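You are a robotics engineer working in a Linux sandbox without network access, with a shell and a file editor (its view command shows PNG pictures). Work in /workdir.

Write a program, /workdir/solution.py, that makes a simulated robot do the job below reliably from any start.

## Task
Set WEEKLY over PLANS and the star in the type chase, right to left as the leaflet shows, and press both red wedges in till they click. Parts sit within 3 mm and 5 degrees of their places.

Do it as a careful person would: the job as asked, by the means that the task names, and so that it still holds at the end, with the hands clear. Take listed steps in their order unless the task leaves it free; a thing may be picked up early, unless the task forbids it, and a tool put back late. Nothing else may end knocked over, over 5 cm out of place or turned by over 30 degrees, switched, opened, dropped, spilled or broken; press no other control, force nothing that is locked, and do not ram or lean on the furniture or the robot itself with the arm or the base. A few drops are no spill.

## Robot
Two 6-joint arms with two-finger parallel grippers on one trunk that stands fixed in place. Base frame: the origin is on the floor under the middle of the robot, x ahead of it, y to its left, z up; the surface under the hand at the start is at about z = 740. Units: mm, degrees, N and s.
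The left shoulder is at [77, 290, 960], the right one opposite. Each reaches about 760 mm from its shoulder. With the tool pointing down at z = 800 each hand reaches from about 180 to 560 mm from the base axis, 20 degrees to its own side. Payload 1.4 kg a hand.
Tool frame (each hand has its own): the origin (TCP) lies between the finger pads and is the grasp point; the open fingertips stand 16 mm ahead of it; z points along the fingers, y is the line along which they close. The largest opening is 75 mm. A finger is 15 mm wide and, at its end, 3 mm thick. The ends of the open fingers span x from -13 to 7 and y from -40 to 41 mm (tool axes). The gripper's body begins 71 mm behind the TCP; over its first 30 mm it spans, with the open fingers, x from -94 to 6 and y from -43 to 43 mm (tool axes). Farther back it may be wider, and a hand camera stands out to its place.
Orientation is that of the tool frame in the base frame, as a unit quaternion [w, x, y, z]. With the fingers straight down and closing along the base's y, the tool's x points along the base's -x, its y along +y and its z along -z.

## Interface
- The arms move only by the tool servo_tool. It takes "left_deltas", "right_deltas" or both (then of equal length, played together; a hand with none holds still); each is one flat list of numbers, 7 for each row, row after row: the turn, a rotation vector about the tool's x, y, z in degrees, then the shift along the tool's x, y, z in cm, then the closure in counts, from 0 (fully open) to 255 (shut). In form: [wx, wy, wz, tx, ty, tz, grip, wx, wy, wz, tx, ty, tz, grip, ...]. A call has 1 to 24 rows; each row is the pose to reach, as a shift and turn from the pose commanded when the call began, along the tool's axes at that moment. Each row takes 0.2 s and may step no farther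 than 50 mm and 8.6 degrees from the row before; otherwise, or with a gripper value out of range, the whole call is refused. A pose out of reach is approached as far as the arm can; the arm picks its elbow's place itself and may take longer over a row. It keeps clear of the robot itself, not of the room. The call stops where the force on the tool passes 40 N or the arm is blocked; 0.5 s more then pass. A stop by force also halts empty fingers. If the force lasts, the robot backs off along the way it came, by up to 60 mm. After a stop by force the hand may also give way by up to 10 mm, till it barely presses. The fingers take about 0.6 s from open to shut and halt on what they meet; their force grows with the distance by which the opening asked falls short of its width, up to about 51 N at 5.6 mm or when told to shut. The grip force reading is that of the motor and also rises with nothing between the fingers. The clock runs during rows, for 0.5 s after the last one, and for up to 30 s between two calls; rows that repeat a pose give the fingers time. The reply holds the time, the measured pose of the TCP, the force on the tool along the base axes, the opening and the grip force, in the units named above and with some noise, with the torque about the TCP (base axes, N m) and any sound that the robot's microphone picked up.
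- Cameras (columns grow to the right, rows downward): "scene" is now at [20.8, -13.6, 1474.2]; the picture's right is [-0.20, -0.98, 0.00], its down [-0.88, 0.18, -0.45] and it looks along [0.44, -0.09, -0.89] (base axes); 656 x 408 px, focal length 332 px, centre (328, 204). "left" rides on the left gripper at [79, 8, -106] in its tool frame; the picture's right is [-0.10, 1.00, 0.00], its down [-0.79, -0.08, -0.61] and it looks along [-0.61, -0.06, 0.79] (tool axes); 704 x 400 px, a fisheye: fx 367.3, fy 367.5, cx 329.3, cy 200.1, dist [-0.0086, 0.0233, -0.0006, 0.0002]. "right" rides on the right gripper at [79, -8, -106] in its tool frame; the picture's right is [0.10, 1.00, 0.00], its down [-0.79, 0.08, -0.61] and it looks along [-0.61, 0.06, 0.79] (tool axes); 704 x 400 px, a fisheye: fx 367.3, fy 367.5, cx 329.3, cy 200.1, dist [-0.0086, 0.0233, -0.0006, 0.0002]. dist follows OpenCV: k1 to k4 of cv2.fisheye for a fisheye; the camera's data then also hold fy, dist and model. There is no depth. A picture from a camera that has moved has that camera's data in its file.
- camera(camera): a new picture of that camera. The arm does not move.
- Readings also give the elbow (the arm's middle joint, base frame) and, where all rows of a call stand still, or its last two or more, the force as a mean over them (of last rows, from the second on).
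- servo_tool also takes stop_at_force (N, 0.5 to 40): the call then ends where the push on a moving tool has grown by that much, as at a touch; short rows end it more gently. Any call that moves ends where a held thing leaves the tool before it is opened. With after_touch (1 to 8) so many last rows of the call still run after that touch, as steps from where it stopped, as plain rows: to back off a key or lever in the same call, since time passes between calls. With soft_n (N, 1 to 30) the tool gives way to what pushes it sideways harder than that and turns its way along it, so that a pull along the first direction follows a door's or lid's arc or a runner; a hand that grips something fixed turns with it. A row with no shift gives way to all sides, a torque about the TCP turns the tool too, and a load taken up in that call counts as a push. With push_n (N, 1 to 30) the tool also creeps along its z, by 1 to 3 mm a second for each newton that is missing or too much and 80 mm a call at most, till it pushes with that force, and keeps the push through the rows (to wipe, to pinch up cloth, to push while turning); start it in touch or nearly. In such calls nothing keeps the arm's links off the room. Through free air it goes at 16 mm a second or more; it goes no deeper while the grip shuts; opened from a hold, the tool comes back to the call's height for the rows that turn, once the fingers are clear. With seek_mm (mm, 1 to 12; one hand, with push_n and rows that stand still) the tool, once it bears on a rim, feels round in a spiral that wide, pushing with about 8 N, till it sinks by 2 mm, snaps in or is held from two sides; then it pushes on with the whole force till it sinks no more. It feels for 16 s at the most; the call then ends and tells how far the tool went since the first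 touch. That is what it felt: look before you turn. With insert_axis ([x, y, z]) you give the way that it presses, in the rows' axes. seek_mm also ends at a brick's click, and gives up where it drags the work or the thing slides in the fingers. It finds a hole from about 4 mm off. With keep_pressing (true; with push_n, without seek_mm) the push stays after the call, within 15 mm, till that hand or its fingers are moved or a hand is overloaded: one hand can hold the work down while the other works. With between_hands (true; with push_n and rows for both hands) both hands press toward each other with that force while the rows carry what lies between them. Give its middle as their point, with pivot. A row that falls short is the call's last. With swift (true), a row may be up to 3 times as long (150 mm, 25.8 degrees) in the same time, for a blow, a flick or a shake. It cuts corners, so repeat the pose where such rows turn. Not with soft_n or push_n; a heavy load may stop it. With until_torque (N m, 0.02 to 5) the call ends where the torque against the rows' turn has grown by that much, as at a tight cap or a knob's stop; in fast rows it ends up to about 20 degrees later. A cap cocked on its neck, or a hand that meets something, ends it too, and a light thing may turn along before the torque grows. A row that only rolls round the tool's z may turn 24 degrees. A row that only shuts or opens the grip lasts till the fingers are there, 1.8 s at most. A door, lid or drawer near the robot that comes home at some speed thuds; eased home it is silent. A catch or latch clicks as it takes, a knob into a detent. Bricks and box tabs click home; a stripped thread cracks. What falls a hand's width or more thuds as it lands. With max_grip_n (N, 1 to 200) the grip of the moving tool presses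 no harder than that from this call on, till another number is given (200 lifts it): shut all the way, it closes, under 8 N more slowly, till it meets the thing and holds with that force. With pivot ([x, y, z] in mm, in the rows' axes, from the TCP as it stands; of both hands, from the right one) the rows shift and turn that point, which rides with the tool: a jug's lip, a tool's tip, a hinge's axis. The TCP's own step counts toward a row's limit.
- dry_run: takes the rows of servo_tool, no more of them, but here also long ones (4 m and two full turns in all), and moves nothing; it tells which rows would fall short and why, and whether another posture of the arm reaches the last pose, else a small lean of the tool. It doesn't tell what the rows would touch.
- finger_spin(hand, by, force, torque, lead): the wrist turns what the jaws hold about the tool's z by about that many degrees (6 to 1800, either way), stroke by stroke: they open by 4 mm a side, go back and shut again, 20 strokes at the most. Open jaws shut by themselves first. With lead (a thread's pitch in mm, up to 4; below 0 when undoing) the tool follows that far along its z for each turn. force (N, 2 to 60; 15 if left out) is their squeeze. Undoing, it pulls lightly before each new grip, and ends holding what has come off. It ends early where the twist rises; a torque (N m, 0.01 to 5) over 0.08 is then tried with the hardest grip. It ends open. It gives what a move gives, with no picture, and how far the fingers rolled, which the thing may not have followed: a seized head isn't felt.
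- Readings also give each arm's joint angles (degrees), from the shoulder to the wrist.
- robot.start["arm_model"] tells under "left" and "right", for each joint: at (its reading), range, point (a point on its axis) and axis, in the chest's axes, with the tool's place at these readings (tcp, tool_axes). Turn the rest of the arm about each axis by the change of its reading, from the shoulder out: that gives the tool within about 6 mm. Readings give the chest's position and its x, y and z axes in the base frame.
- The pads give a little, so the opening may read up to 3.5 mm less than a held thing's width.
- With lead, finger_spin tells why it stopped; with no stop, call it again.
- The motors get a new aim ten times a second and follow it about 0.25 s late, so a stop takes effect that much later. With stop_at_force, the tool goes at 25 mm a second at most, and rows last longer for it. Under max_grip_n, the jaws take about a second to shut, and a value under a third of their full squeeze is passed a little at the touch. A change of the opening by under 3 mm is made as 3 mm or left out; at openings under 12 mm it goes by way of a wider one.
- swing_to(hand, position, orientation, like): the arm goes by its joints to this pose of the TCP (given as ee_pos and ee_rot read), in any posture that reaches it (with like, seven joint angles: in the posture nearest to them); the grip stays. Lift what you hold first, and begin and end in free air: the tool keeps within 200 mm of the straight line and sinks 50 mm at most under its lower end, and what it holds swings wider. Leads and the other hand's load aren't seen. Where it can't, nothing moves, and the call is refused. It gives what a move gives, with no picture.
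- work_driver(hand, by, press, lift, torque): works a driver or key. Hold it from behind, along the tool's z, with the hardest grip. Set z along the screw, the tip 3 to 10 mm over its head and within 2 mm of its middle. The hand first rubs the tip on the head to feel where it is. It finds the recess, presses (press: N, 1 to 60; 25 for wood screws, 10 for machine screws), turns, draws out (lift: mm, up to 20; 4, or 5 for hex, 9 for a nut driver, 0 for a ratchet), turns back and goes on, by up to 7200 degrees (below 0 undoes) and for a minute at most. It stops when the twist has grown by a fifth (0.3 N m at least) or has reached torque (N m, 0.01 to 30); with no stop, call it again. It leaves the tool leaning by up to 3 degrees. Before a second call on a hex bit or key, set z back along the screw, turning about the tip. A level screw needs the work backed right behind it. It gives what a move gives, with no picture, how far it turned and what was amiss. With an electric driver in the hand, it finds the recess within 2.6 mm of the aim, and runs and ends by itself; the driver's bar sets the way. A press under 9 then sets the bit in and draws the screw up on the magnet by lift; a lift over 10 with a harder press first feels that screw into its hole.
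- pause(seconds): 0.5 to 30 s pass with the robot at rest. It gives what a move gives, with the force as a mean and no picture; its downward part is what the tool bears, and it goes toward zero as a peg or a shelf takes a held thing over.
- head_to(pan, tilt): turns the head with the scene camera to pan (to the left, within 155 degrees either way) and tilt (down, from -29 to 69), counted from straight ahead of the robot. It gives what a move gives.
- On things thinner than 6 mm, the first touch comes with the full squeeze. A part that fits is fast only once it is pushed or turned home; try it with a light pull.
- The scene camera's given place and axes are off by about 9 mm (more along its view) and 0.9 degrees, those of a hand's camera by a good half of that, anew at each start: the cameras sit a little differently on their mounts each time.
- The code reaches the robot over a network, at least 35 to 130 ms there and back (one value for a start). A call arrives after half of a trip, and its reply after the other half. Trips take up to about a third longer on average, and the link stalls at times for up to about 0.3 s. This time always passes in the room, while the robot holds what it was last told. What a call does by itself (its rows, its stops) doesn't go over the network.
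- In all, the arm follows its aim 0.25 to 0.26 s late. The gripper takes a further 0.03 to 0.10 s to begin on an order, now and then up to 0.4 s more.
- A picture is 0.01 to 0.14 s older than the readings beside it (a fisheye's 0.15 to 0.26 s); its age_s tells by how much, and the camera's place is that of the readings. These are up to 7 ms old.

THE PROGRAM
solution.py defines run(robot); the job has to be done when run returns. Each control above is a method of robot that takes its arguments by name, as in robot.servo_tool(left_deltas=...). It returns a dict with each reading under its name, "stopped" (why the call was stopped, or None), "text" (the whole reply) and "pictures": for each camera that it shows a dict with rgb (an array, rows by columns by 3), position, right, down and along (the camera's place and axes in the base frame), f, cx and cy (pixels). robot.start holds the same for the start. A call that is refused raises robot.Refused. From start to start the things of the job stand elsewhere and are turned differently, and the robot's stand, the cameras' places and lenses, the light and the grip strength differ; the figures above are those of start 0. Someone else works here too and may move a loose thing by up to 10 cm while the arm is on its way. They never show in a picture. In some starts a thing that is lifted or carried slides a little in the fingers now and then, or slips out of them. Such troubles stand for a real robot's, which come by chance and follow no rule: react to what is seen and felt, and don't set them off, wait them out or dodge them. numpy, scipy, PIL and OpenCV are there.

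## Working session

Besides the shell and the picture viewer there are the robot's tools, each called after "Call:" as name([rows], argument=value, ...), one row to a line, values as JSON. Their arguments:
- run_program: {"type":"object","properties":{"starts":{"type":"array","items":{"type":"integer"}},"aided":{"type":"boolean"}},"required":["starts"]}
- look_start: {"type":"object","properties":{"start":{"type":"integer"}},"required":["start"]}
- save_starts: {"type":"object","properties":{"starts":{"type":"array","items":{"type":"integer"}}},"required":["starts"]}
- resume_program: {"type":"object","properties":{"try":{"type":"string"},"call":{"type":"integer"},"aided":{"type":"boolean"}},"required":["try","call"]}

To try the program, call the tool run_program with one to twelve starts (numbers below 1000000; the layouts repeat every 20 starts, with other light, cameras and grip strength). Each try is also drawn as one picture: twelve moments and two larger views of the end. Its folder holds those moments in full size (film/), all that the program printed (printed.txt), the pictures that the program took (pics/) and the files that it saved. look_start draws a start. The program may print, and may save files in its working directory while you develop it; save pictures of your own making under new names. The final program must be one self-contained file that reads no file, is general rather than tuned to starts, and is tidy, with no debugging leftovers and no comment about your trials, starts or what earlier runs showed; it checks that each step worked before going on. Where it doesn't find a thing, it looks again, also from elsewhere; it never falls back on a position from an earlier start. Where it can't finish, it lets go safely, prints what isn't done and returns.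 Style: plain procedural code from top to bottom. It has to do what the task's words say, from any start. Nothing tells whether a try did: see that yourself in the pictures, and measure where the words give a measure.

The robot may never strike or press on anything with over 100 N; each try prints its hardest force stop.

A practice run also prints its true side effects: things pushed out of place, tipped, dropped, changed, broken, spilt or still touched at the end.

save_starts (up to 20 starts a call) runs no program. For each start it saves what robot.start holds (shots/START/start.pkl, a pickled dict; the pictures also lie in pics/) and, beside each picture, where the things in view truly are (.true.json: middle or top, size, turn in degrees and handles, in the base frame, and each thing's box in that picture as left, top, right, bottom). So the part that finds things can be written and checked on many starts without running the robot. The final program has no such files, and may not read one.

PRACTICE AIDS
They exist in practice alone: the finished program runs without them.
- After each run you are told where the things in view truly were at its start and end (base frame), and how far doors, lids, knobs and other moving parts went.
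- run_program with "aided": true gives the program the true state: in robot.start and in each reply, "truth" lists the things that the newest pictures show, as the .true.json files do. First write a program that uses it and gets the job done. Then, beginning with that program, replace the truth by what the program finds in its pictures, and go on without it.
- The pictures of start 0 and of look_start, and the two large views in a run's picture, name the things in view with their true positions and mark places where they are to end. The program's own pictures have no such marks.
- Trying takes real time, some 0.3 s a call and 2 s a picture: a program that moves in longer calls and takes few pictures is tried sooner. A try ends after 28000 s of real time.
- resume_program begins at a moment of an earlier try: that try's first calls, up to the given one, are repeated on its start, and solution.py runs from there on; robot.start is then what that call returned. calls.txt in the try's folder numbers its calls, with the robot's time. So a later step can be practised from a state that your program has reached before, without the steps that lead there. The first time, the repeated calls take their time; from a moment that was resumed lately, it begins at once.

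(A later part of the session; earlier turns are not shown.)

```bash
cd /workdir; cat src/p3.py src/p4.py
```

```text
# ---------------------------------------------------------------- looking and calibrating

CLEAR = 815  # the TCP's height when it travels over the work


def rise(hand, height=CLEAR):
    here = tool(hand)
    if here[2, 3] < height - 6:
        glide(hand, [raised(here, height - here[2, 3])], hold=0)


def go(hand, goal):
    """Goes up, over and to a pose, once the other hand is out of the way."""
    for other in SIDE:
        if other != hand:
            park(other)
    S.arms[hand].parked = False
    rise(hand)
    travel(hand, goal)


def park(hand):
    if not S.arms[hand].parked:
        rise(hand, CLEAR + 30)
        here = tool(hand)
        if here[2, 3] < 890:
            travel(hand, shift(340, 290 * SIDE[hand], 890) @ DOWN)
        travel(hand, shift(255, 490 * SIDE[hand], 930) @ turn(2, 40 * SIDE[hand]) @ DOWN)
        S.arms[hand].parked = True


def viewpoint(hand, target, distance, roll=0, lean=0, off_axis=20):
    """An easy pose, near the wished roll and lean, from which the camera sees the target above the fingers."""
    x, y = target[:2] - shoulder(hand)[:2, 3]
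    seen_at = S.arms[hand].mount[:3, 3] + distance * turn(1, -off_axis)[:3, 2]
    options = []
    for r, n in itertools.product(range(-105, 106, 15), (-36, -24, -12, 0, 12, 24)):
        m = shift(*target) @ turn(2, np.degrees(np.arctan2(y, x)) + r) @ DOWN @ turn(1, n) @ shift(*-seen_at)
        m[2, 3] = max(m[2, 3], CLEAR - 10)
        options.append((strain(hand, m) + abs(r - roll) / 25 + abs(n - lean) / 12, m))
    cost, m = min(options, key=lambda option: option[0])
    return m if cost < 15 else None


def set_parts():
    """The parts that have been set, with their poses."""
    return [(name, S.chase @ m) for name, m in S.set.values()]


def fit_chase(view, guess, sigma, reaches, held=()):
    covers = [(name, guess @ m) for name, m in S.set.values()] + list(held)
    return fit([view], guess, chase_model, sigma, reaches, covers)


def search_chase(view, centre, radius, sigma=(.3, .3, 10, 20, 20, 2), reaches=(7, 4, 3, 2)):
    fits = [fit_chase(view, guess, sigma, reaches) for guess in chase_guesses(view, centre, radius)]
    return max((f for f in fits if f.share > .42 and f.points > 45), key=lambda f: f.points, default=None)


def level(m, z):
    """The pose set level at that height."""
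    return shift(m[0, 3], m[1, 3], z) @ turn(2, np.degrees(np.arctan2(m[1, 0], m[0, 0])))


def overview():
    picture = photograph('scene')
    return make_view(picture, camera_pose(picture))


def spot_chase():
    """Finds the chase roughly with the head's camera, with both hands out of the way."""
    for hand in SIDE:
        park(hand)
    for pan, tilt in (0, 63), (20, 56), (-20, 56):
        S.robot.head_to(pan=pan, tilt=tilt)
        found = search_chase(overview(), (400, 0), 260, (1, 1, 5, 10, 10, 5), (3, 2, 2))
        if found:
            S.chase = level(found.pose, TABLE + CHASE_HEIGHT)
            return
    raise RuntimeError('the chase is not to be seen')


def calibrate_mount(hand, views):
    """Finds where the camera sits on the hand from the outline of the fingers."""
    arm = S.arms[hand]
    to_camera = inv(arm.given_mount)
    views = [SimpleNamespace(lens=v.lens, light=v.light, width=v.width, camera=np.eye(4), hidden=0 * v.hidden)
             for v in views]

    def model(view, _):
        chains = [place(to_camera, chain) for chain in finger_chains(hand, view.width)]
        return edges(np.vstack([c[:-1] for c in chains]), np.vstack([c[1:] for c in chains]), BRIGHT, 2.5)

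    rough = max((fit(views[:3], shift(x, y, 0), model, (.1, .1, .1, 5, 5, 7), (14, 8, 4, 3))
                 for x, y in itertools.product((-5, 0, 5), repeat=2)), key=lambda found: found.points)
    arm.mount = arm.given_mount @ inv(fit(views, rough.pose, model, (.3, .3, .3, 4, 4, 6), (3, 2, 2)).pose)


def solve_arm(hand, sightings):
    """Fits the arm's errors to sightings of the chase (joint angles, chase as the camera saw it).

    Returns the worst misfit, in mm.
    """
    arm = S.arms[hand]
    usual = np.r_[.15, .9, 0, 0, 0, 0, 0, -.95, 0, 0, 0, 0, np.zeros(9)]
    freedom = np.r_[.3, .5, .5, 4, 2.5, 3, .2, .4, .1, 30, 30, 30, [.25] * 3, [.7 if arm.calibrated else 5] * 3,
                    20, 50, 50]
    middle = np.array([0, 20, 5, -25, 0, 0.])  # about here the TCP is read where it truly is

    def chase(x):
        return S.chase @ turn(2, x[18]) @ shift(x[19], x[20], 0)

    def misfits(x):
        return np.array([twist(inv(chase(x)) @ true_tool(hand, q, x) @ arm.mount @ pose(x[12:18]) @ seen)
                         for q, seen in sightings]) / [.17, .17, .17, .5, .5, .5]

    def residuals(x):
        drift = (true_tool(hand, middle, x) - forward(hand, middle))[:3, 3]
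        return np.r_[misfits(x).ravel(), (x - usual) / freedom, drift / 3]

    x = least_squares(residuals, np.r_[arm.error, np.zeros(9)], x_scale=freedom, max_nfev=12).x
    worst = abs(misfits(x)).max() / 2
    arm.error, arm.base_inverse, S.chase = x[:12], inv(base_error(hand, x)), chase(x)
    if arm.calibrated:
        arm.mount = arm.mount @ pose(x[12:18])
    return worst


def table_colour(view, chase):
    """Samples of the table's colour from around the chase."""
    rgb, seen = flatten(view, raised(chase, -CHASE_HEIGHT), 125, 88, .25)
    seen[5:-5, 5:-5] = False
    return rgb[seen]


def calibrate(hand):
    """Looks at the chase from all round and works out where the hand and its camera truly are."""
    arm = S.arms[hand]
    for _ in range(3):
        views, sightings, colours, arm.calibrated, arm.mount = [], [], [], False, arm.given_mount
        for roll, lean, distance, width in ((0, 0, 280, 75), (-50, 12, 250, 75), (-100, -12, 220, 50),
                                            (-30, -24, 220, 75), (20, 12, 200, 50), (55, -24, 230, 75),
                                            (100, 0, 210, 75), (0, -12, 200, 34)):
            goal = viewpoint(hand, S.chase[:3, 3], distance, roll * SIDE[hand], lean)
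            if goal is None:
                continue
            arm.grip = grip_count(width)
            go(hand, goal)
            views.append(look(hand))
            found = search_chase(views[-1], S.chase[:2, 3], 130, (6, 6, 10, 20, 20, 20), (14, 10, 7, 4, 3, 2, 2))
            if found:
                sightings.append((views[-1].q, inv(views[-1].camera) @ found.pose))
                solve_arm(hand, sightings)
                colours.append(table_colour(views[-1], found.pose))
        if len(sightings) >= 4:
            calibrate_mount(hand, views)
            arm.calibrated, arm.table = True, np.median(np.vstack(colours), axis=0)
            worst = solve_arm(hand, sightings)
            arm.open_view = make_view(views[0].lens, tool(hand) @ arm.mount)
            arm.open_view.hand, arm.open_view.tool, arm.open_view.width = hand, tool(hand), 75
            hide_fingers(arm.open_view, 2)
            note('cal', hand, len(sightings), worst, arm.error, twist(inv(arm.given_mount) @ arm.mount), twist(S.chase))
            if worst < 3:
                return
        arm.error, arm.base_inverse = np.zeros(12), np.eye(4)
        spot_chase()
    raise RuntimeError(f'the {hand} arm could not be calibrated against the chase')


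def start_up(robot):
    S.robot, S.arms, S.set, S.parts, S.locked = robot, {}, {}, [], 0
    S.trail, S.failures, S.mishap = None, [], False
    S.votes = np.zeros((len(MAP_Y), len(MAP_X), 3), int)
    S.back = S.paper = np.full(len(MAP_Y), 1e3)
    for hand in SIDE:
        here = read_pose(robot.start, hand)
        mount = inv(here) @ camera_pose(robot.start['pictures'][hand])
        S.arms[hand] = SimpleNamespace(aim=inverse(hand, here), grip=0, error=np.zeros(12), base_inverse=np.eye(4),
                                       given_mount=mount, mount=mount, calibrated=False, parked=False, lost=False,
                                       still=True, stopped_at=None)
    take_readings(robot.start)
    for hand in SIDE:
        find_command(hand)
    spot_chase()
    find_leaflet()
    calibrate('left')
    by_left = S.chase
    calibrate('right')
    if apart(by_left, S.chase) < 22 and by_left[:3, 0] @ S.chase[:3, 0] > .999:  # one frame for both arms
        arm = S.arms['right']
        arm.base_inverse = arm.base_inverse @ S.chase @ inv(by_left)
        arm.error[6:] = twist(inv(shoulder('right')) @ inv(arm.base_inverse) @ shoulder('right'))
        S.chase = by_left


# ---------------------------------------------------------------- the map of the table

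def tints(view, rgb):
    """How much warmer and redder than the table the pixels are."""
    return np.subtract(colour_ratios(rgb), np.reshape(colour_ratios(S.arms[view.hand].table), (2, 1, 1)))


def map_table(view):
    """Adds the view's votes to the map: bare table, bare tray or the leaflet's paper."""
    hidden = hidden_by(view, set_parts())
    outline = project(view, place(S.chase, CORNERS * [94, 57, 12] - [0, 0, 10]))
    cv2.fillConvexPoly(hidden, cv2.convexHull(outline.astype(np.int32)), 1)
    soft = SimpleNamespace(lens=view.lens, camera=view.camera, hidden=hidden,
                           rgb=cv2.GaussianBlur(view.rgb, (0, 0), 1.3))
    rgb, seen = flatten(soft, shift(MAP_X.mean(), 0, TABLE + 1), np.ptp(MAP_X) / 2, MAP_Y[-1], 1 / CELL)
    x, y, z = view.camera[:3, 3]
    near = np.ones((3, 3))
    seen = cv2.erode(np.uint8(seen & (np.hypot(MAP_X - x, MAP_Y[:, None] - y) < 1.7 * (z - TABLE))), near) > 0
    (warm, red), light = tints(view, rgb), np.log(rgb.mean(2) + 6)
    even = seen & (cv2.morphologyEx(light, cv2.MORPH_GRADIENT, near) < .14)
    table = even & (abs(warm) < .09) & (abs(red) < .06)
    if table.sum() > 150:
        light, grey = light - np.median(light[table]), abs(red - .3 * warm) < .09
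        S.votes += np.dstack([table & (light > -.45), even & grey & (warm < -.2) & (abs(light + 1) < .5),
                              seen & grey & (warm < -.13) & (light > -.25)])
        find_leaflet()


def mapped(kind):
    return (S.votes.argmax(2) == kind) & S.votes.any(2)


def find_leaflet():
    """Where the leaflet's foot is in each row of the map, and how far the hands may go there."""
    paper = mapped(2) & (MAP_X > S.chase[0, 3] + 50) & (abs(MAP_Y - S.chase[1, 3]) < 330)[:, None]
    paper = cv2.morphologyEx(np.uint8(paper), cv2.MORPH_OPEN, np.ones((7, 2))) > 0
    bare = cv2.morphologyEx(np.uint8(mapped(0)), cv2.MORPH_OPEN, np.ones((3, 3))) > 0
    foot = np.where(paper.any(1), MAP_X[paper.argmax(1)] - CELL, 1e3)
    unseen = np.where(abs(MAP_Y - S.chase[1, 3]) < 280, S.chase[0, 3] + 120, 700)
    back = np.where(paper.any(1), foot, np.maximum(unseen, (bare * MAP_X).max(1)))
    S.paper, S.back = (minimum_filter1d(median_filter(edge, 7), 9) for edge in (foot, back))


def on_leaflet(point):
    return point[0] > np.interp(point[1], MAP_Y, S.paper)


def off_chase(points):
    """How far the points lie outside the chase's outline."""
    return norm(np.maximum(abs(place(inv(S.chase), points)[..., :2]) - CHASE_HALF, 0), axis=-1)


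def floors(point):
    """The heights at which a thing may rest at this point, the likeliest first."""
    if off_chase(point) == 0:
        top, across = TABLE + CHASE_HEIGHT, abs(place(inv(S.chase), point)[1])
        return [top - CHANNEL_DEPTH, top] if abs(across - CHANNEL_MIDDLE) < 9 else [top]
    weight = np.outer(np.exp(-((MAP_Y - point[1]) / 17) ** 2), np.exp(-((MAP_X - point[0]) / 17) ** 2))
    return [TRAY, TABLE] if weight[mapped(1)].sum() > weight[mapped(0)].sum() else [TABLE, TRAY]


def free_spots():
    """Level places with room for a part and the fingers, those in the middle first."""
    spots = []
    for kind, z in (0, TABLE), (1, TRAY):
        bare = cv2.morphologyEx(np.uint8(mapped(kind)), cv2.MORPH_CLOSE, np.ones((2, 2)))
        rows, columns = np.nonzero(cv2.distanceTransform(bare, cv2.DIST_L2, 3) * CELL > (30, 24)[kind])
        spots.append(np.c_[MAP_X[columns], MAP_Y[rows], np.full(len(rows), z)])
    spots = np.vstack(spots).astype(float)
    x, y, _ = spots.T
    spots = spots[(off_chase(spots) > 34) & (x > 230) & (x < np.interp(y, MAP_Y, S.back) - 50)]
    for part in S.parts:
        spots = spots[norm(spots[:, :2] - part.pose[:2, 3], axis=1) > 50]
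    spots, chosen = spots[norm((spots[:, :2] - [380, 0]) * [.7, 1], axis=1).argsort()], []
    while len(spots) and len(chosen) < 36:
        chosen.append(spots[0])
        spots = spots[norm(spots - spots[0], axis=1) > 28 + abs(spots[0, 1]) / 6]
    return chosen


# ---------------------------------------------------------------- finding the parts

STAMPS = {name: -drawn(loops, np.eye(4), 15, 1.25)[5:-5, 19 - int(WIDTH[name] * .62):20 + int(WIDTH[name] * .62)]
          for name, loops in OUTLINES.items()}
SIDES_UP = [turn(0, 0), turn(0, 90), turn(0, -90), turn(1, 90), turn(1, -90), turn(0, 180)]
TURNS = [turn(2, yaw) @ side for side in SIDES_UP for yaw in (0, 90, 180, 270)]  # all the ways a box can rest


def well_seen(view, points, margin=19):
    """Whether a part at each of the points would be seen whole, and steeply enough to be read."""
    pixels, sight = project(view, points), view.camera[:3, 3] - points
    column, row = np.clip(np.round(pixels), 0, np.array(view.hidden.shape[::-1]) - 1).astype(int).T
    distance = norm(sight, axis=-1)
    return ((view.room[row, column] * distance / view.lens['f'] > margin) & (sight[..., 2] > .65 * distance)
            & (distance < 400))


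def blobs(view):
    """The places where something has the size and colour of a loose part, and whether it is red."""
    scale, eye = .7, view.camera[:3, 3]
    frame, reach = shift(eye[0], eye[1], TABLE + 17), round(.15 * (eye[2] - TABLE)) * 10
    rgb, seen = flatten(without(view, set_parts()), frame, reach, reach, scale)
    warm, red = tints(view, cv2.GaussianBlur(rgb, (0, 0), .7))
    disc, found = cv2.getStructuringElement(cv2.MORPH_ELLIPSE, (7, 7)), []
    for is_red, mask, least in (True, red > .6, 6.8), (False, warm > .3, 8), (False, warm > .13, 8):
        mask = cv2.morphologyEx(np.uint8(mask & seen & (is_red | (red < .6))), cv2.MORPH_CLOSE, disc)
        depth = cv2.GaussianBlur(cv2.distanceTransform(mask, cv2.DIST_L2, 3) / scale, (0, 0), 1.5)
        peaks = (depth == cv2.dilate(depth, np.ones((15, 15)))) & (depth > least) & (depth < 21)
        core = np.argwhere(depth > least - 1)
        for peak in sorted(np.argwhere(peaks), key=lambda peak: -depth[tuple(peak)]):
            near = core[norm(core - peak, axis=1) < 19 * scale]
            row, column = np.average(near, 0, depth[tuple(near.T)] - least + 1)
            point = place(frame, [column / scale - reach, row / scale - reach, 0])
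            if all(norm(point - other) > 15 for other, _ in found):
                found.append((point, is_red))
    return found


def read_face(view, centre):
    """Matches the letters' faces with the picture around a point: (match, name, pose of the face), best first."""
    frame = shift(*centre)
    rgb, _ = flatten(view, frame, 40, 40, 1.25)
    patch = np.log(np.maximum(rgb[..., 0] - .6 * rgb[..., 2], 0) + 8)
    found = []
    for yaw in range(0, 360, 10):
        turned = cv2.warpAffine(patch, cv2.getRotationMatrix2D((50, 50), yaw, 1), (101, 101))[18:-18, 18:-18]
        for name, stamp in STAMPS.items():
            match = cv2.matchTemplate(turned, stamp, cv2.TM_CCOEFF_NORMED)
            _, best, _, at = cv2.minMaxLoc(match)
            found.append((best, name, yaw, (np.array(at) - (np.array(match.shape[::-1]) - 1) / 2) / 1.25))
    found.sort(key=lambda f: -f[0])
    chosen = []
    for best, name, yaw, at in found[:40]:
        m = frame @ turn(2, yaw) @ shift(*at, 0)
        if best > found[0][0] - .13 and all(name != other or m[:2, 0] @ o[:2, 0] < .85 for _, other, o in chosen):
            chosen.append((best, name, m))
    return chosen[:5]


def reach_down(name, m):
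    """How far a part that is turned as in m reaches below its middle."""
    return abs(m[2, :3]) @ half_size(name)


def rest_on(view, name, m, floor):
    """The part's pose, moved along the line of sight till the part rests on the floor."""
    sight = view.camera[:3, 3] - m[:3, 3]
    return shift(*sight * (floor + reach_down(name, m) - m[2, 3]) / sight[2]) @ m


def fit_part(view, name, guess, sigma=(.5, .5, 10, 5, 5, 1.5), reaches=(5, 3, 2, 2), covers=(), axes=np.eye(4)):
    """Fits a part; sigma goes by the given axes: three turns, then three shifts."""
    frame = shift(*guess[:3, 3] - axes[:3, 3]) @ axes
    turned, model = inv(frame) @ guess, part_model(name, guess[2, :3])

    def turned_model(_, eye):
        rows = model(view, place(inv(turned), eye))
        return np.c_[place(turned, rows[:, :3]), place(turned, rows[:, 3:6]), rows[:, 6:]]

    found = fit([view], frame, turned_model, sigma, reaches, covers)
    found.name, found.pose, found.score = name, found.pose @ turned, found.share
    found.sure, found.distance = False, norm(view.camera[:3, 3] - guess[:3, 3])
    return found


def best(fits):
    return max(fits, key=lambda found: found.score, default=None)


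def read_letter(view, point):
    """The upright letter at this point, if there is one."""
    fits, levels = [], floors(point)
    for match, name, face in read_face(view, [point[0], point[1], levels[0] + 23]):
        for floor in levels if match > .6 else []:
            sight = view.camera[:3, 3] - face[:3, 3]
            guess = shift(*sight * (floor - levels[0]) / sight[2]) @ face @ shift(0, 0, -half_size(name)[2])
            fits.append(fit_part(view, name, guess, reaches=(4, 3, 2, 2)))
            fits[-1].score += match - .05 * (floor != levels[0])
    found = best(fits)
    if found and found.score > 1.1 and found.share > .36:
        found.sure = True
        return found


def rough_box(view, name, point, steps=(0,)):
    """The rough pose of a wedge or a blank block at this point, or so many mm beside it."""
    reach = 8 if norm(view.camera[:3, 3] - point) < 260 else 5
    guesses = [rest_on(view, name, shift(*point + [x, y, 0]) @ turn(2, yaw), floors(point)[0])
               for x in steps for y in steps for yaw in range(0, 180 if name == WEDGE else 90, 30)]
    return best(fit_part(view, name, guess, (.5, .5, 20, 8, 8, 1), (reach, 5, 3, 2, 2)) for guess in guesses)


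def on_trail(point, radius):
    """Whether a point is near the place where the part in hand was last known to be."""
    return S.trail is not None and norm(point[:2] - S.trail) < radius


def identify(view, point, red):
    """The part that a blob is, if any; after a mishap, a block may also lie askew on the chase or where it fell."""
    if on_leaflet(point) or not well_seen(view, point, 13):
        return None
    part = rough_box(view, WEDGE, point) if red else read_letter(view, point) or rough_box(view, BLANK, point)
    likely = part.name != BLANK or part.share > .36 or S.mishap and (off_chase(point) < 12 or on_trail(point, 70))
    return part if likely and well_seen(view, part.pose[:3, 3], 15) else None


def parts_in(view):
    """The loose parts in a view; blocks that touch make one blob, so the letters read are taken out for a second go."""
    found = [identify(view, point, red) for point, red in blobs(view)]
    letters = [(part.name, part.pose) for part in found if part and part.sure]
    rest = without(view, letters)
    beside = [identify(rest, point, red) for point, red in blobs(rest)
              if any(apart(shift(*point), m) < 38 for _, m in letters)]
    return [part for part in found if part] + [part for part in beside
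                                               if part and all(apart(part.pose, m) > 16 for _, m in letters)]


def take_stock(view):
    """Brings the map and the list of loose parts up to date with a view."""
    map_table(view)
    for part in parts_in(view):
        twins = [old for old in S.parts if apart(old.pose, part.pose) < 16]
        if not any(outranks(old, part) for old in twins):
            S.parts = [old for old in S.parts if not any(old is twin for twin in twins)] + [part]
    S.parts = [part for part in S.parts
               if not on_leaflet(part.pose[:3, 3]) and all(apart(part.pose, m) > 12 for _, m in set_parts())]


def outranks(old, new):
    """Whether an earlier sighting at the same place is the better one."""
    if old.name == ASKEW:
        return not new.sure
    if (old.name == WEDGE) != (new.name == WEDGE):
        return old.name == WEDGE and new.name == BLANK
    if old.sure != new.sure:
        return old.sure and old.distance < 1.3 * new.distance
    if old.name != new.name:
        return old.score - old.distance / 1500 > new.score - new.distance / 1500
    return old.distance < .8 * new.distance


def forget(part):
    S.parts = [other for other in S.parts if other is not part]


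def survey(done, centre=(400, 0), radius=1e3):
    """Looks over the table around a point, from as few places as will do, until done() holds."""
    cells = np.array([(x, y, TABLE + 20.) for x in range(180, 660, 24) for y in range(-552, 553, 24)])
    cells = cells[norm(cells[:, :2] - centre, axis=1) < radius]
    cells = cells[norm(cells[:, :2] - centre, axis=1).argsort()]
    options = []
    for hand, arm in S.arms.items():
        for x, y in itertools.product(range(220, 640, 80), range(-80, 520, 80)):
            target = np.array([x, y * SIDE[hand], TABLE + 20.])
            for roll, distance in ((0, 330), (90, 270), (-90, 270)) if norm(target[:2] - centre) < radius + 60 else ():
                goal = viewpoint(hand, target, distance, roll, 12 * (roll == 0), 22)
                if goal is not None:
                    view = SimpleNamespace(**{**vars(arm.open_view), 'camera': goal @ arm.mount})
                    options.append((hand, goal, well_seen(view, cells, 24)))
    worth = np.linspace(1, .4, len(cells))
    while options and not done():
        worth[cells[:, 0] > np.interp(cells[:, 1], MAP_Y, S.paper) - 10] = 0
        gains = [worth[covered].sum() * (.5 if S.arms[hand].parked else 1) for hand, _, covered in options]
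        if max(gains) < .8:
            break
        hand, goal, _ = options.pop(int(np.argmax(gains)))
        if strain(hand, goal) < 10:
            S.arms[hand].grip = 0
            go(hand, goal)
            view = look(hand)
            take_stock(view)
            worth[well_seen(view, cells)] = 0
            note('survey', hand, goal[:3, 3], max(gains), ' '.join(p.name for p in S.parts))


def ink_match(view, name, m):
    """How well the dark places on a lying block agree with where its letter would be in this pose."""
    half, eye = half_size(name), place(inv(m), view.camera[:3, 3])
    grid = np.array(list(itertools.product(np.linspace(-.7, .7, 7), repeat=2)))

    def red(points):
        return cv2.remap(view.rgb, project(view, place(m, points))[None].astype(np.float32), None, 1)[0, :, 0]

    def side(normal):
        return (normal * .85 + grid @ np.eye(3)[normal == 0]) * half

    sides = [normal for normal in np.vstack([np.eye(3), -np.eye(3)]) if normal[2] < 1 and normal @ unit(eye) > .3]
    bright = np.median(red(side(m[2, :3].round())))
    match = -sum(np.clip(2.5 - 10 * red(side(normal)) / bright, 0, 1).mean() for normal in sides)
    ink = np.argwhere(drawn(OUTLINES[name], np.eye(4), 15, 1) > .95) - 15
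    ink = np.c_[ink[:, ::-1], np.full(len(ink), half[2] - .5)]
    if unit(eye)[2] < .2:  # then only what stands out beyond the wood shows
        wood = cv2.convexHull(project(view, place(m, solid(name))).astype(np.float32))
        ink = ink[[cv2.pointPolygonTest(wood, pixel.tolist(), True) < -1 for pixel in project(view, place(m, ink))]]
    if len(ink):
        match += (np.clip(2.6 - 7 * red(ink) / bright, 0, 1).mean() - .35) * min(1, len(ink) / 12)
    return match


def known_near(point):
    """The known parts (name, pose) that stand so close to a point that they may touch what lies there."""
    return [(part.name, part.pose) for part in S.parts if part.sure and 14 < apart(part.pose, shift(*point)) < 36]


def mark_askew(part):
    """Stands a roomy box, square with the chase, in for a part whose pose cannot be told."""
    x, y, _ = point = part.pose[:3, 3]
    part.name, part.pose = ASKEW, level(S.chase, TABLE + (21.5 if off_chase(point) < 4 else 12.5))
    part.pose[:2, 3] = x, y


def inspect(part, name):
    """Works out from close by, and from several sides, how a wedge or a block with no face in sight lies."""
    point, poses, scores, sightings, missed = part.pose[:3, 3], [], 0, [], 0
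    forget(part)
    for roll in 0, 100, -100:
        goals = {hand: viewpoint(hand, point, 190, roll, -12, 23) for hand in SIDE}
        hands = [hand for hand in SIDE if goals[hand] is not None]
        if not hands:
            continue
        hand = min(hands, key=lambda h: strain(h, goals[h]) + 2 * S.arms[h].parked - SIDE[h] * point[1] / 100)
        S.arms[hand].grip = 0
        go(hand, goals[hand])
        whole = look(hand)
        view = without(whole, known_near(point))
        near = [p for p, red in blobs(view) if red == (name == WEDGE) and norm((p - point)[:2]) < 22]
        missed += not near
        if not poses:
            if not near or name != WEDGE and read_letter(view, near[0]):
                take_stock(whole)
                return
            box = rough_box(view, WEDGE if name == WEDGE else BLANK, near[0], (-7, 0, 7))
            point, tops = box.pose[:3, 3], TURNS[4 * (name != WEDGE):]
            poses = [rest_on(view, name, level(box.pose, point[2]) @ m, floor) for floor in floors(point) for m in tops]
            scores = np.array([-.04 * (i >= len(tops)) - .03 * (m[2, 2] < -.5) for i, m in enumerate(poses)])
            fits = [fit_part(view, name, m, (.5, .5, 8, 3, 3, 1.5)) for m in poses]
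            poses = [found.pose for found in fits]
        else:
            likeliest = poses[scores.argmax()]
            moved = best(fit_part(view, name, shift(x, y, 0) @ likeliest, (.5, .5, 3, 3, 3, 2))
                         for x, y in itertools.product((-7, -3, 0, 3, 7), repeat=2)).pose[:3, 3] - likeliest[:3, 3]
            fits = [fit_part(view, name, shift(*moved) @ m, (.5, .5, 3, 2, 2, 1.5), (4, 3, 2, 2)) for m in poses]
        inks = [0 if name == WEDGE else .6 * ink_match(view, name, found.pose) for found in fits]
        scores = scores + [found.share for found in fits] + inks
        sightings.append(fits)
        upright = np.array([m[2, 2] > .5 for m in poses])
        note('inspect', name, hand, [(float(round(scores[i], 2)), poses[i][2, :3].round().astype(int).tolist(), int(np.degrees(np.arctan2(*poses[i][1::-1, 2]))), round(float(inks[i]), 2)) for i in np.argsort(-scores)[:4]])
        if name == WEDGE and scores[upright].max() > max(.6, scores[~upright].max() + .12):
            break
    if sightings:
        found = best(fits[scores.argmax()] for fits in sightings)
        found.sure, poor = True, scores.max() < .36 * len(sightings)
        if poor and on_trail(point, 160):
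            mark_askew(found)
        if not poor or missed < 2:
            S.parts.append(found)
```

```bash
cd /workdir; cat src/p5.py; cat dev/s.sh; cat src/mkfinal.py src/mk.sh
```

```text
# ---------------------------------------------------------------- planning a move

FINGERTIP = np.array([(x, 0, 16 - back) for back in range(20) for x in (6, -8.5 - .85 * back)])
# Points on the hand: tool x, y, z, and by which share of the opening they move along y.
HAND_POINTS = np.array([(x, side * y, 16 - back, side / 2) for back in (0, 8, 17, 29, 44) for side in (-1, 1)
                        for x in np.linspace(-8.5 - .85 * back, 6, 3 + back // 9) for y in (0, 3 + .17 * back)]
                       + [(x, side * y, z, side / 2) for x, z in ((-60, -37), (-76, -46), (-94, -52))
                          for side in (-1, 1) for y in (0, 12, 24)]
                       + [(x, y, -71, 0) for x in range(-94, 7, 20) for y in range(-43, 44, 17)]
                       + [(x, y, -88, 0) for x in (64, 84, 104) for y in (-22, 0, 22)])
ABOVE = 38  # from this height a grip or a setting is aimed
DETOUR = 7  # what it costs to put a part down on the way


def obstacles(skip=None):
    """The chase and all the parts but one, as boxes: their inverse poses and half sizes."""
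    parts = [(part.name, part.pose) for part in S.parts if part is not skip] + set_parts()
    poses = [m for _, m in parts] + [raised(S.chase, -CHASE_HEIGHT / 2)]
    return inv(poses), np.array([half_size(name) for name, _ in parts] + [(*CHASE_HALF, CHASE_HEIGHT / 2)])


def crowding(m, opening, boxes):
    """How near the hand at pose m comes to the boxes: 0 is clear of them, infinite is in one."""
    points = HAND_POINTS[:, :3] + np.outer(HAND_POINTS[:, 3], [0, opening, 0])
    poses, halves = boxes[0] @ m, boxes[1]
    near = norm(poses[:, :3, 3], axis=1) < 125 + halves[:, 0]
    local = points @ poses[near, :3, :3].transpose(0, 2, 1) + poses[near, None, :3, 3]
    room = (abs(local) - halves[near, None]).max(2).min(initial=9)
    return np.inf if room < -1.5 else max(0, 4 - room) ** 2 / 3


def opening_for(m, size, boxes):
    """The cost of taking a thing of that size at pose m, and how wide to open for it."""
    return min((crowding(m, size + spare, boxes) + cost, size + spare) for spare, cost in ((13, 0), (8, 1)))


def handling(hand, m, size, boxes):
    """What it costs to grip or let go at pose m; the more, the oftener a hand has already failed like that."""
    failed = [other for other, at in S.failures if apart(m, at) < 25 and np.trace(m[:3, :3].T @ at[:3, :3]) > 2.85]
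    cost = strain(hand, m) + 2 * len(failed) ** 2 + 2 * failed.count(hand)
    return cost if cost == np.inf else cost + strain(hand, raised(m, ABOVE)) + opening_for(m, size, boxes)[0]


def upright(m):
    return m[2, 2] > .7


def size_between(name, grip):
    return abs(grip[:3, 1]) @ half_size(name) * 2


def level_grips(name, m):
    """The grips from above on a part that rests as in m: (cost, the tool's pose in the part's frame).

    Where a grip is fit for setting the part, the fingers do not stand out toward the letter before it.
    """
    grips = []
    for side in (side for side in TURNS if upright(m @ inv(side))):
        half, ahead = abs(side[:3, :3]) @ half_size(name), round(side[0, 0]) * upright(side)
        for lean, (depth, cost) in itertools.product(range(-30, 31, 6), ((8.5 if name == WEDGE else 10, 0), (6, 4))):
            grip = DOWN @ turn(1, lean)
            tip = place(grip, FINGERTIP)
            z = half[2] - depth - tip[:, 2].min()
            xs = tip[tip[:, 2] + z < half[2] - 1.5 * (name != WEDGE), 0]
            x = -(xs.min() + xs.max()) / 2
            if ahead:
                x = ahead * min(ahead * x, half[0] - 2.5 - (ahead * xs).max())
            grips.append((cost + abs(lean) / 12, inv(side) @ shift(x, 0, z) @ grip))
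    return grips


def tipping_grips(m):
    """The slanting grips by which a part that rests as in m can be turned toward face up."""
    grips = [(abs(abs(lean) - 40) / 4, inv(side) @ DOWN @ turn(1, lean) @ shift(1, 0, -14.5))
             for side in TURNS if upright(m @ inv(side)) for lean in (-45, -40, -35, -30, 30, 35, 40, 45)]
    return [(cost, grip) for cost, grip in grips if abs(grip[2, 1]) < .1 and (m[2, 2] < -.7 or grip[2, 2] < -.3)]


def setting_grips(name):
    """The grips on an upright part that close across its line."""
    return [(cost, grip) for cost, grip in level_grips(name, np.eye(4)) if abs(grip[1, 1]) > .9]


def pressing(name, hand, m):
    """The cost of the posture that is commanded when a wedge is pressed home from pose m."""
    if name != WEDGE:
        return 0
    q = joints_for(hand, m)
    return min(8, cramp(hand, q + lean_for(hand, q, (0, 0, 20), [0, 0, -25])))


def ways_to_set(name, target, boxes):
    """The cheapest ways to hold a part while it is set at the target: (cost, hand, grip)."""
    ways = [(cost + handling(hand, target @ grip, 24, boxes) + crowding(target @ grip, 24, boxes)
             + pressing(name, hand, target @ grip), hand, grip) for cost, grip in setting_grips(name) for hand in SIDE]
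    return sorted((way for way in ways if way[0] < 30), key=lambda way: way[0])[:40]


def direct_move(name, m, ways, boxes):
    """The cheapest move that takes a part from pose m right into its place."""
    move = SimpleNamespace(cost=np.inf)
    for cost, hand, grip in ways if upright(m) else []:
        for held in [m, m @ turn(2, 180)] if name in ('N', WEDGE) else [m]:
            total = cost + handling(hand, held @ grip, 24, boxes) if cost < move.cost else np.inf
            if total < move.cost:
                move = SimpleNamespace(cost=total, hand=hand, grip=grip, pose=held, rest=None)
    return move


def still_to_do(name, m, ways, boxes):
    """What it will cost to get a part into its place once it rests at pose m."""
    if upright(m):
        return min(direct_move(name, m, ways[:14], boxes).cost, 2 * DETOUR + norm(m[:2, 3] - [380, 0]) / 40)
    tipping = [handling(hand, m @ grip, size_between(name, grip), boxes)
               for cost, grip in tipping_grips(m) if cost == 0 for hand in SIDE]
    return min(tipping) + 3 * DETOUR * (1 if m[2, 2] > -.7 else 2)


def letting_go(name, rest, hand, grip, boxes):
    """The cost of bringing a part to its resting pose, and the pose in which it is let go for that.

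    Where the hand cannot lean so far, the part is let go on an edge, from which it settles by itself.
    """
    m = rest @ grip
    lean, options = np.degrees(np.arccos(np.clip(-m[2, 2], -1, 1))), [(np.inf, rest)]
    for tilt in [0] if lean < 36 else [lean - limit for limit in (45, 40, 35, 30) if 0 <= lean - limit < 26]:
        held = shift(*rest[:3, 3]) @ pose([*unit(np.cross(m[:3, 2], [0, 0, -1])) * tilt, 0, 0, 0])
        held = held @ shift(*-rest[:3, 3]) @ rest
        gap = place(held, solid(name))[:, 2].min() - rest[2, 3] + reach_down(name, rest)
        held = raised(held, -gap) if tilt else rest
        cost = handling(hand, held @ grip, size_between(name, grip), boxes)
        options.append((cost + (tilt / (7 if name == WEDGE else 10)) ** 2, held))
    return min(options, key=lambda option: option[0])


def staged_move(part, ways, boxes, limit):
    """The cheapest move that puts a part down where, and so turned that, it is easier to go on with."""
    name, m = part.name, part.pose
    grips = level_grips(name, m) + ([] if upright(m) else tipping_grips(m))
    picks = [(cost + handling(hand, m @ grip, size_between(name, grip), boxes), hand, grip)
             for cost, grip in grips for hand in SIDE]
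    picks = sorted((pick for pick in picks if pick[0] < 40), key=lambda pick: pick[0])
    sides = [side for side in SIDES_UP if side[2, :3] @ m[2, :3] > .7 or -.1 < side[2, 2] - m[2, 2] - .6 < .9]
    rests = [shift(x, y, z + reach_down(name, side)) @ turn(2, yaw) @ side
             for x, y, z in free_spots() for side in sides for yaw in range(0, 360, 30)]
    move = SimpleNamespace(cost=limit)
    for onward, rest in sorted(((DETOUR + still_to_do(name, rest, ways, boxes) + apart(rest, m) / 400, rest)
                                for rest in rests), key=lambda option: option[0]):
        fitting = [pick for pick in picks if (rest @ pick[2])[2, 2] < -.35 and abs((rest @ pick[2])[2, 1]) < .1]
        for cost, hand, grip in fitting[:24]:
            if onward + cost < move.cost:
                last, held = letting_go(name, rest, hand, grip, boxes)
                if onward + cost + last < move.cost:
                    move = SimpleNamespace(cost=onward + cost + last, hand=hand, grip=grip, pose=m, rest=rest,
                                           let_go=held)
    return move


def plan(parts, target):
    """The best next move toward having one of the parts, which are all alike, at the target; or None."""
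    moves = []
    for staged in False, True:
        for part in parts:
            boxes, limit = obstacles(part), min([move.cost for move in moves], default=np.inf)
            ways = ways_to_set(part.name, target, boxes)
            if ways and not staged:
                moves.append(direct_move(part.name, part.pose, ways, boxes))
            elif ways and limit > ways[0][0] + DETOUR + 1:
                moves.append(staged_move(part, ways, boxes, limit))
            else:
                continue
            moves[-1].part = part
    return min((move for move in moves if hasattr(move, 'hand')), key=lambda move: move.cost, default=None)


def removal(part):
    """The cheapest move that only takes a part away from where it lies; or None."""
    if not part.sure:
        mark_askew(part)
    name, m, boxes = part.name, part.pose, obstacles(part)
    cost, hand, grip = min(((cost + handling(hand, m @ grip, size_between(name, grip), boxes)
                             + min(20, crowding(m @ grip, 24, boxes)), hand, grip)
                            for cost, grip in level_grips(name, m) for hand in SIDE), key=lambda way: way[0])
    return SimpleNamespace(cost=cost, hand=hand, grip=grip, pose=m, part=part, rest=None) if cost < np.inf else None


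def reach_cost(chase):
    """How awkward the worst of the places is with the chase at this pose."""
    targets = [(name, chase @ slot(name, line, index)) for name, line, index in PLACES]
    return max(min(cost + strain(hand, m @ grip) + pressing(name, hand, m @ grip)
                   for cost, grip in setting_grips(name) for hand in SIDE) for name, m in targets)


def ground_cost(chase):
    """How much of a tray or the leaflet would be in the way of the chase at this pose."""
    rows, columns = np.nonzero(mapped(1) | mapped(2))
    cells = place(inv(chase), np.c_[MAP_X[columns], MAP_Y[rows], np.full(len(rows), TABLE)])
    return (abs(cells[:, :2]) < np.add(CHASE_HALF, 6)).all(1).sum() / 8


python3 /workdir/dev/sm.py "$@" | sed 's/runs.0.._//; s/ h-\?[0-3] / /g; s/inspect/i/g; s/ c[0-4] / /g; s/STAGE put/SP/g; s/!!snap/K/g; s/| #[0-9]* /|/g; s/TESTDROP/DROP/g; s/ dropped//g'
import re, ast, glob, sys
text = ''.join(open(f).read() for f in sorted(glob.glob('/workdir/src/p[0-9].py')))
lines = [l for l in text.split('\n') if not re.match(r'\s*(note\(|snap\(|view\.extra)', l)]
out = '\n'.join(lines).rstrip('\n') + '\n'
ast.parse(out)
open(sys.argv[1] if len(sys.argv) > 1 else '/workdir/solution.py', 'w').write(out)
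for i, l in enumerate(out.split('\n')):
    if len(l) > 120: print('long', i + 1, l[:60])
    if re.search(r'note\(|snap\(|truth|traceback|extra', l): print('left', i + 1, l)
print(len(lines), 'lines')
cd /workdir/src; cat p[0-9].py dbg.py $1 > ../solution.py; python3 -m pyflakes ../solution.py 2>/dev/null | head; python3 -c "import ast;ast.parse(open('../solution.py').read())"
```

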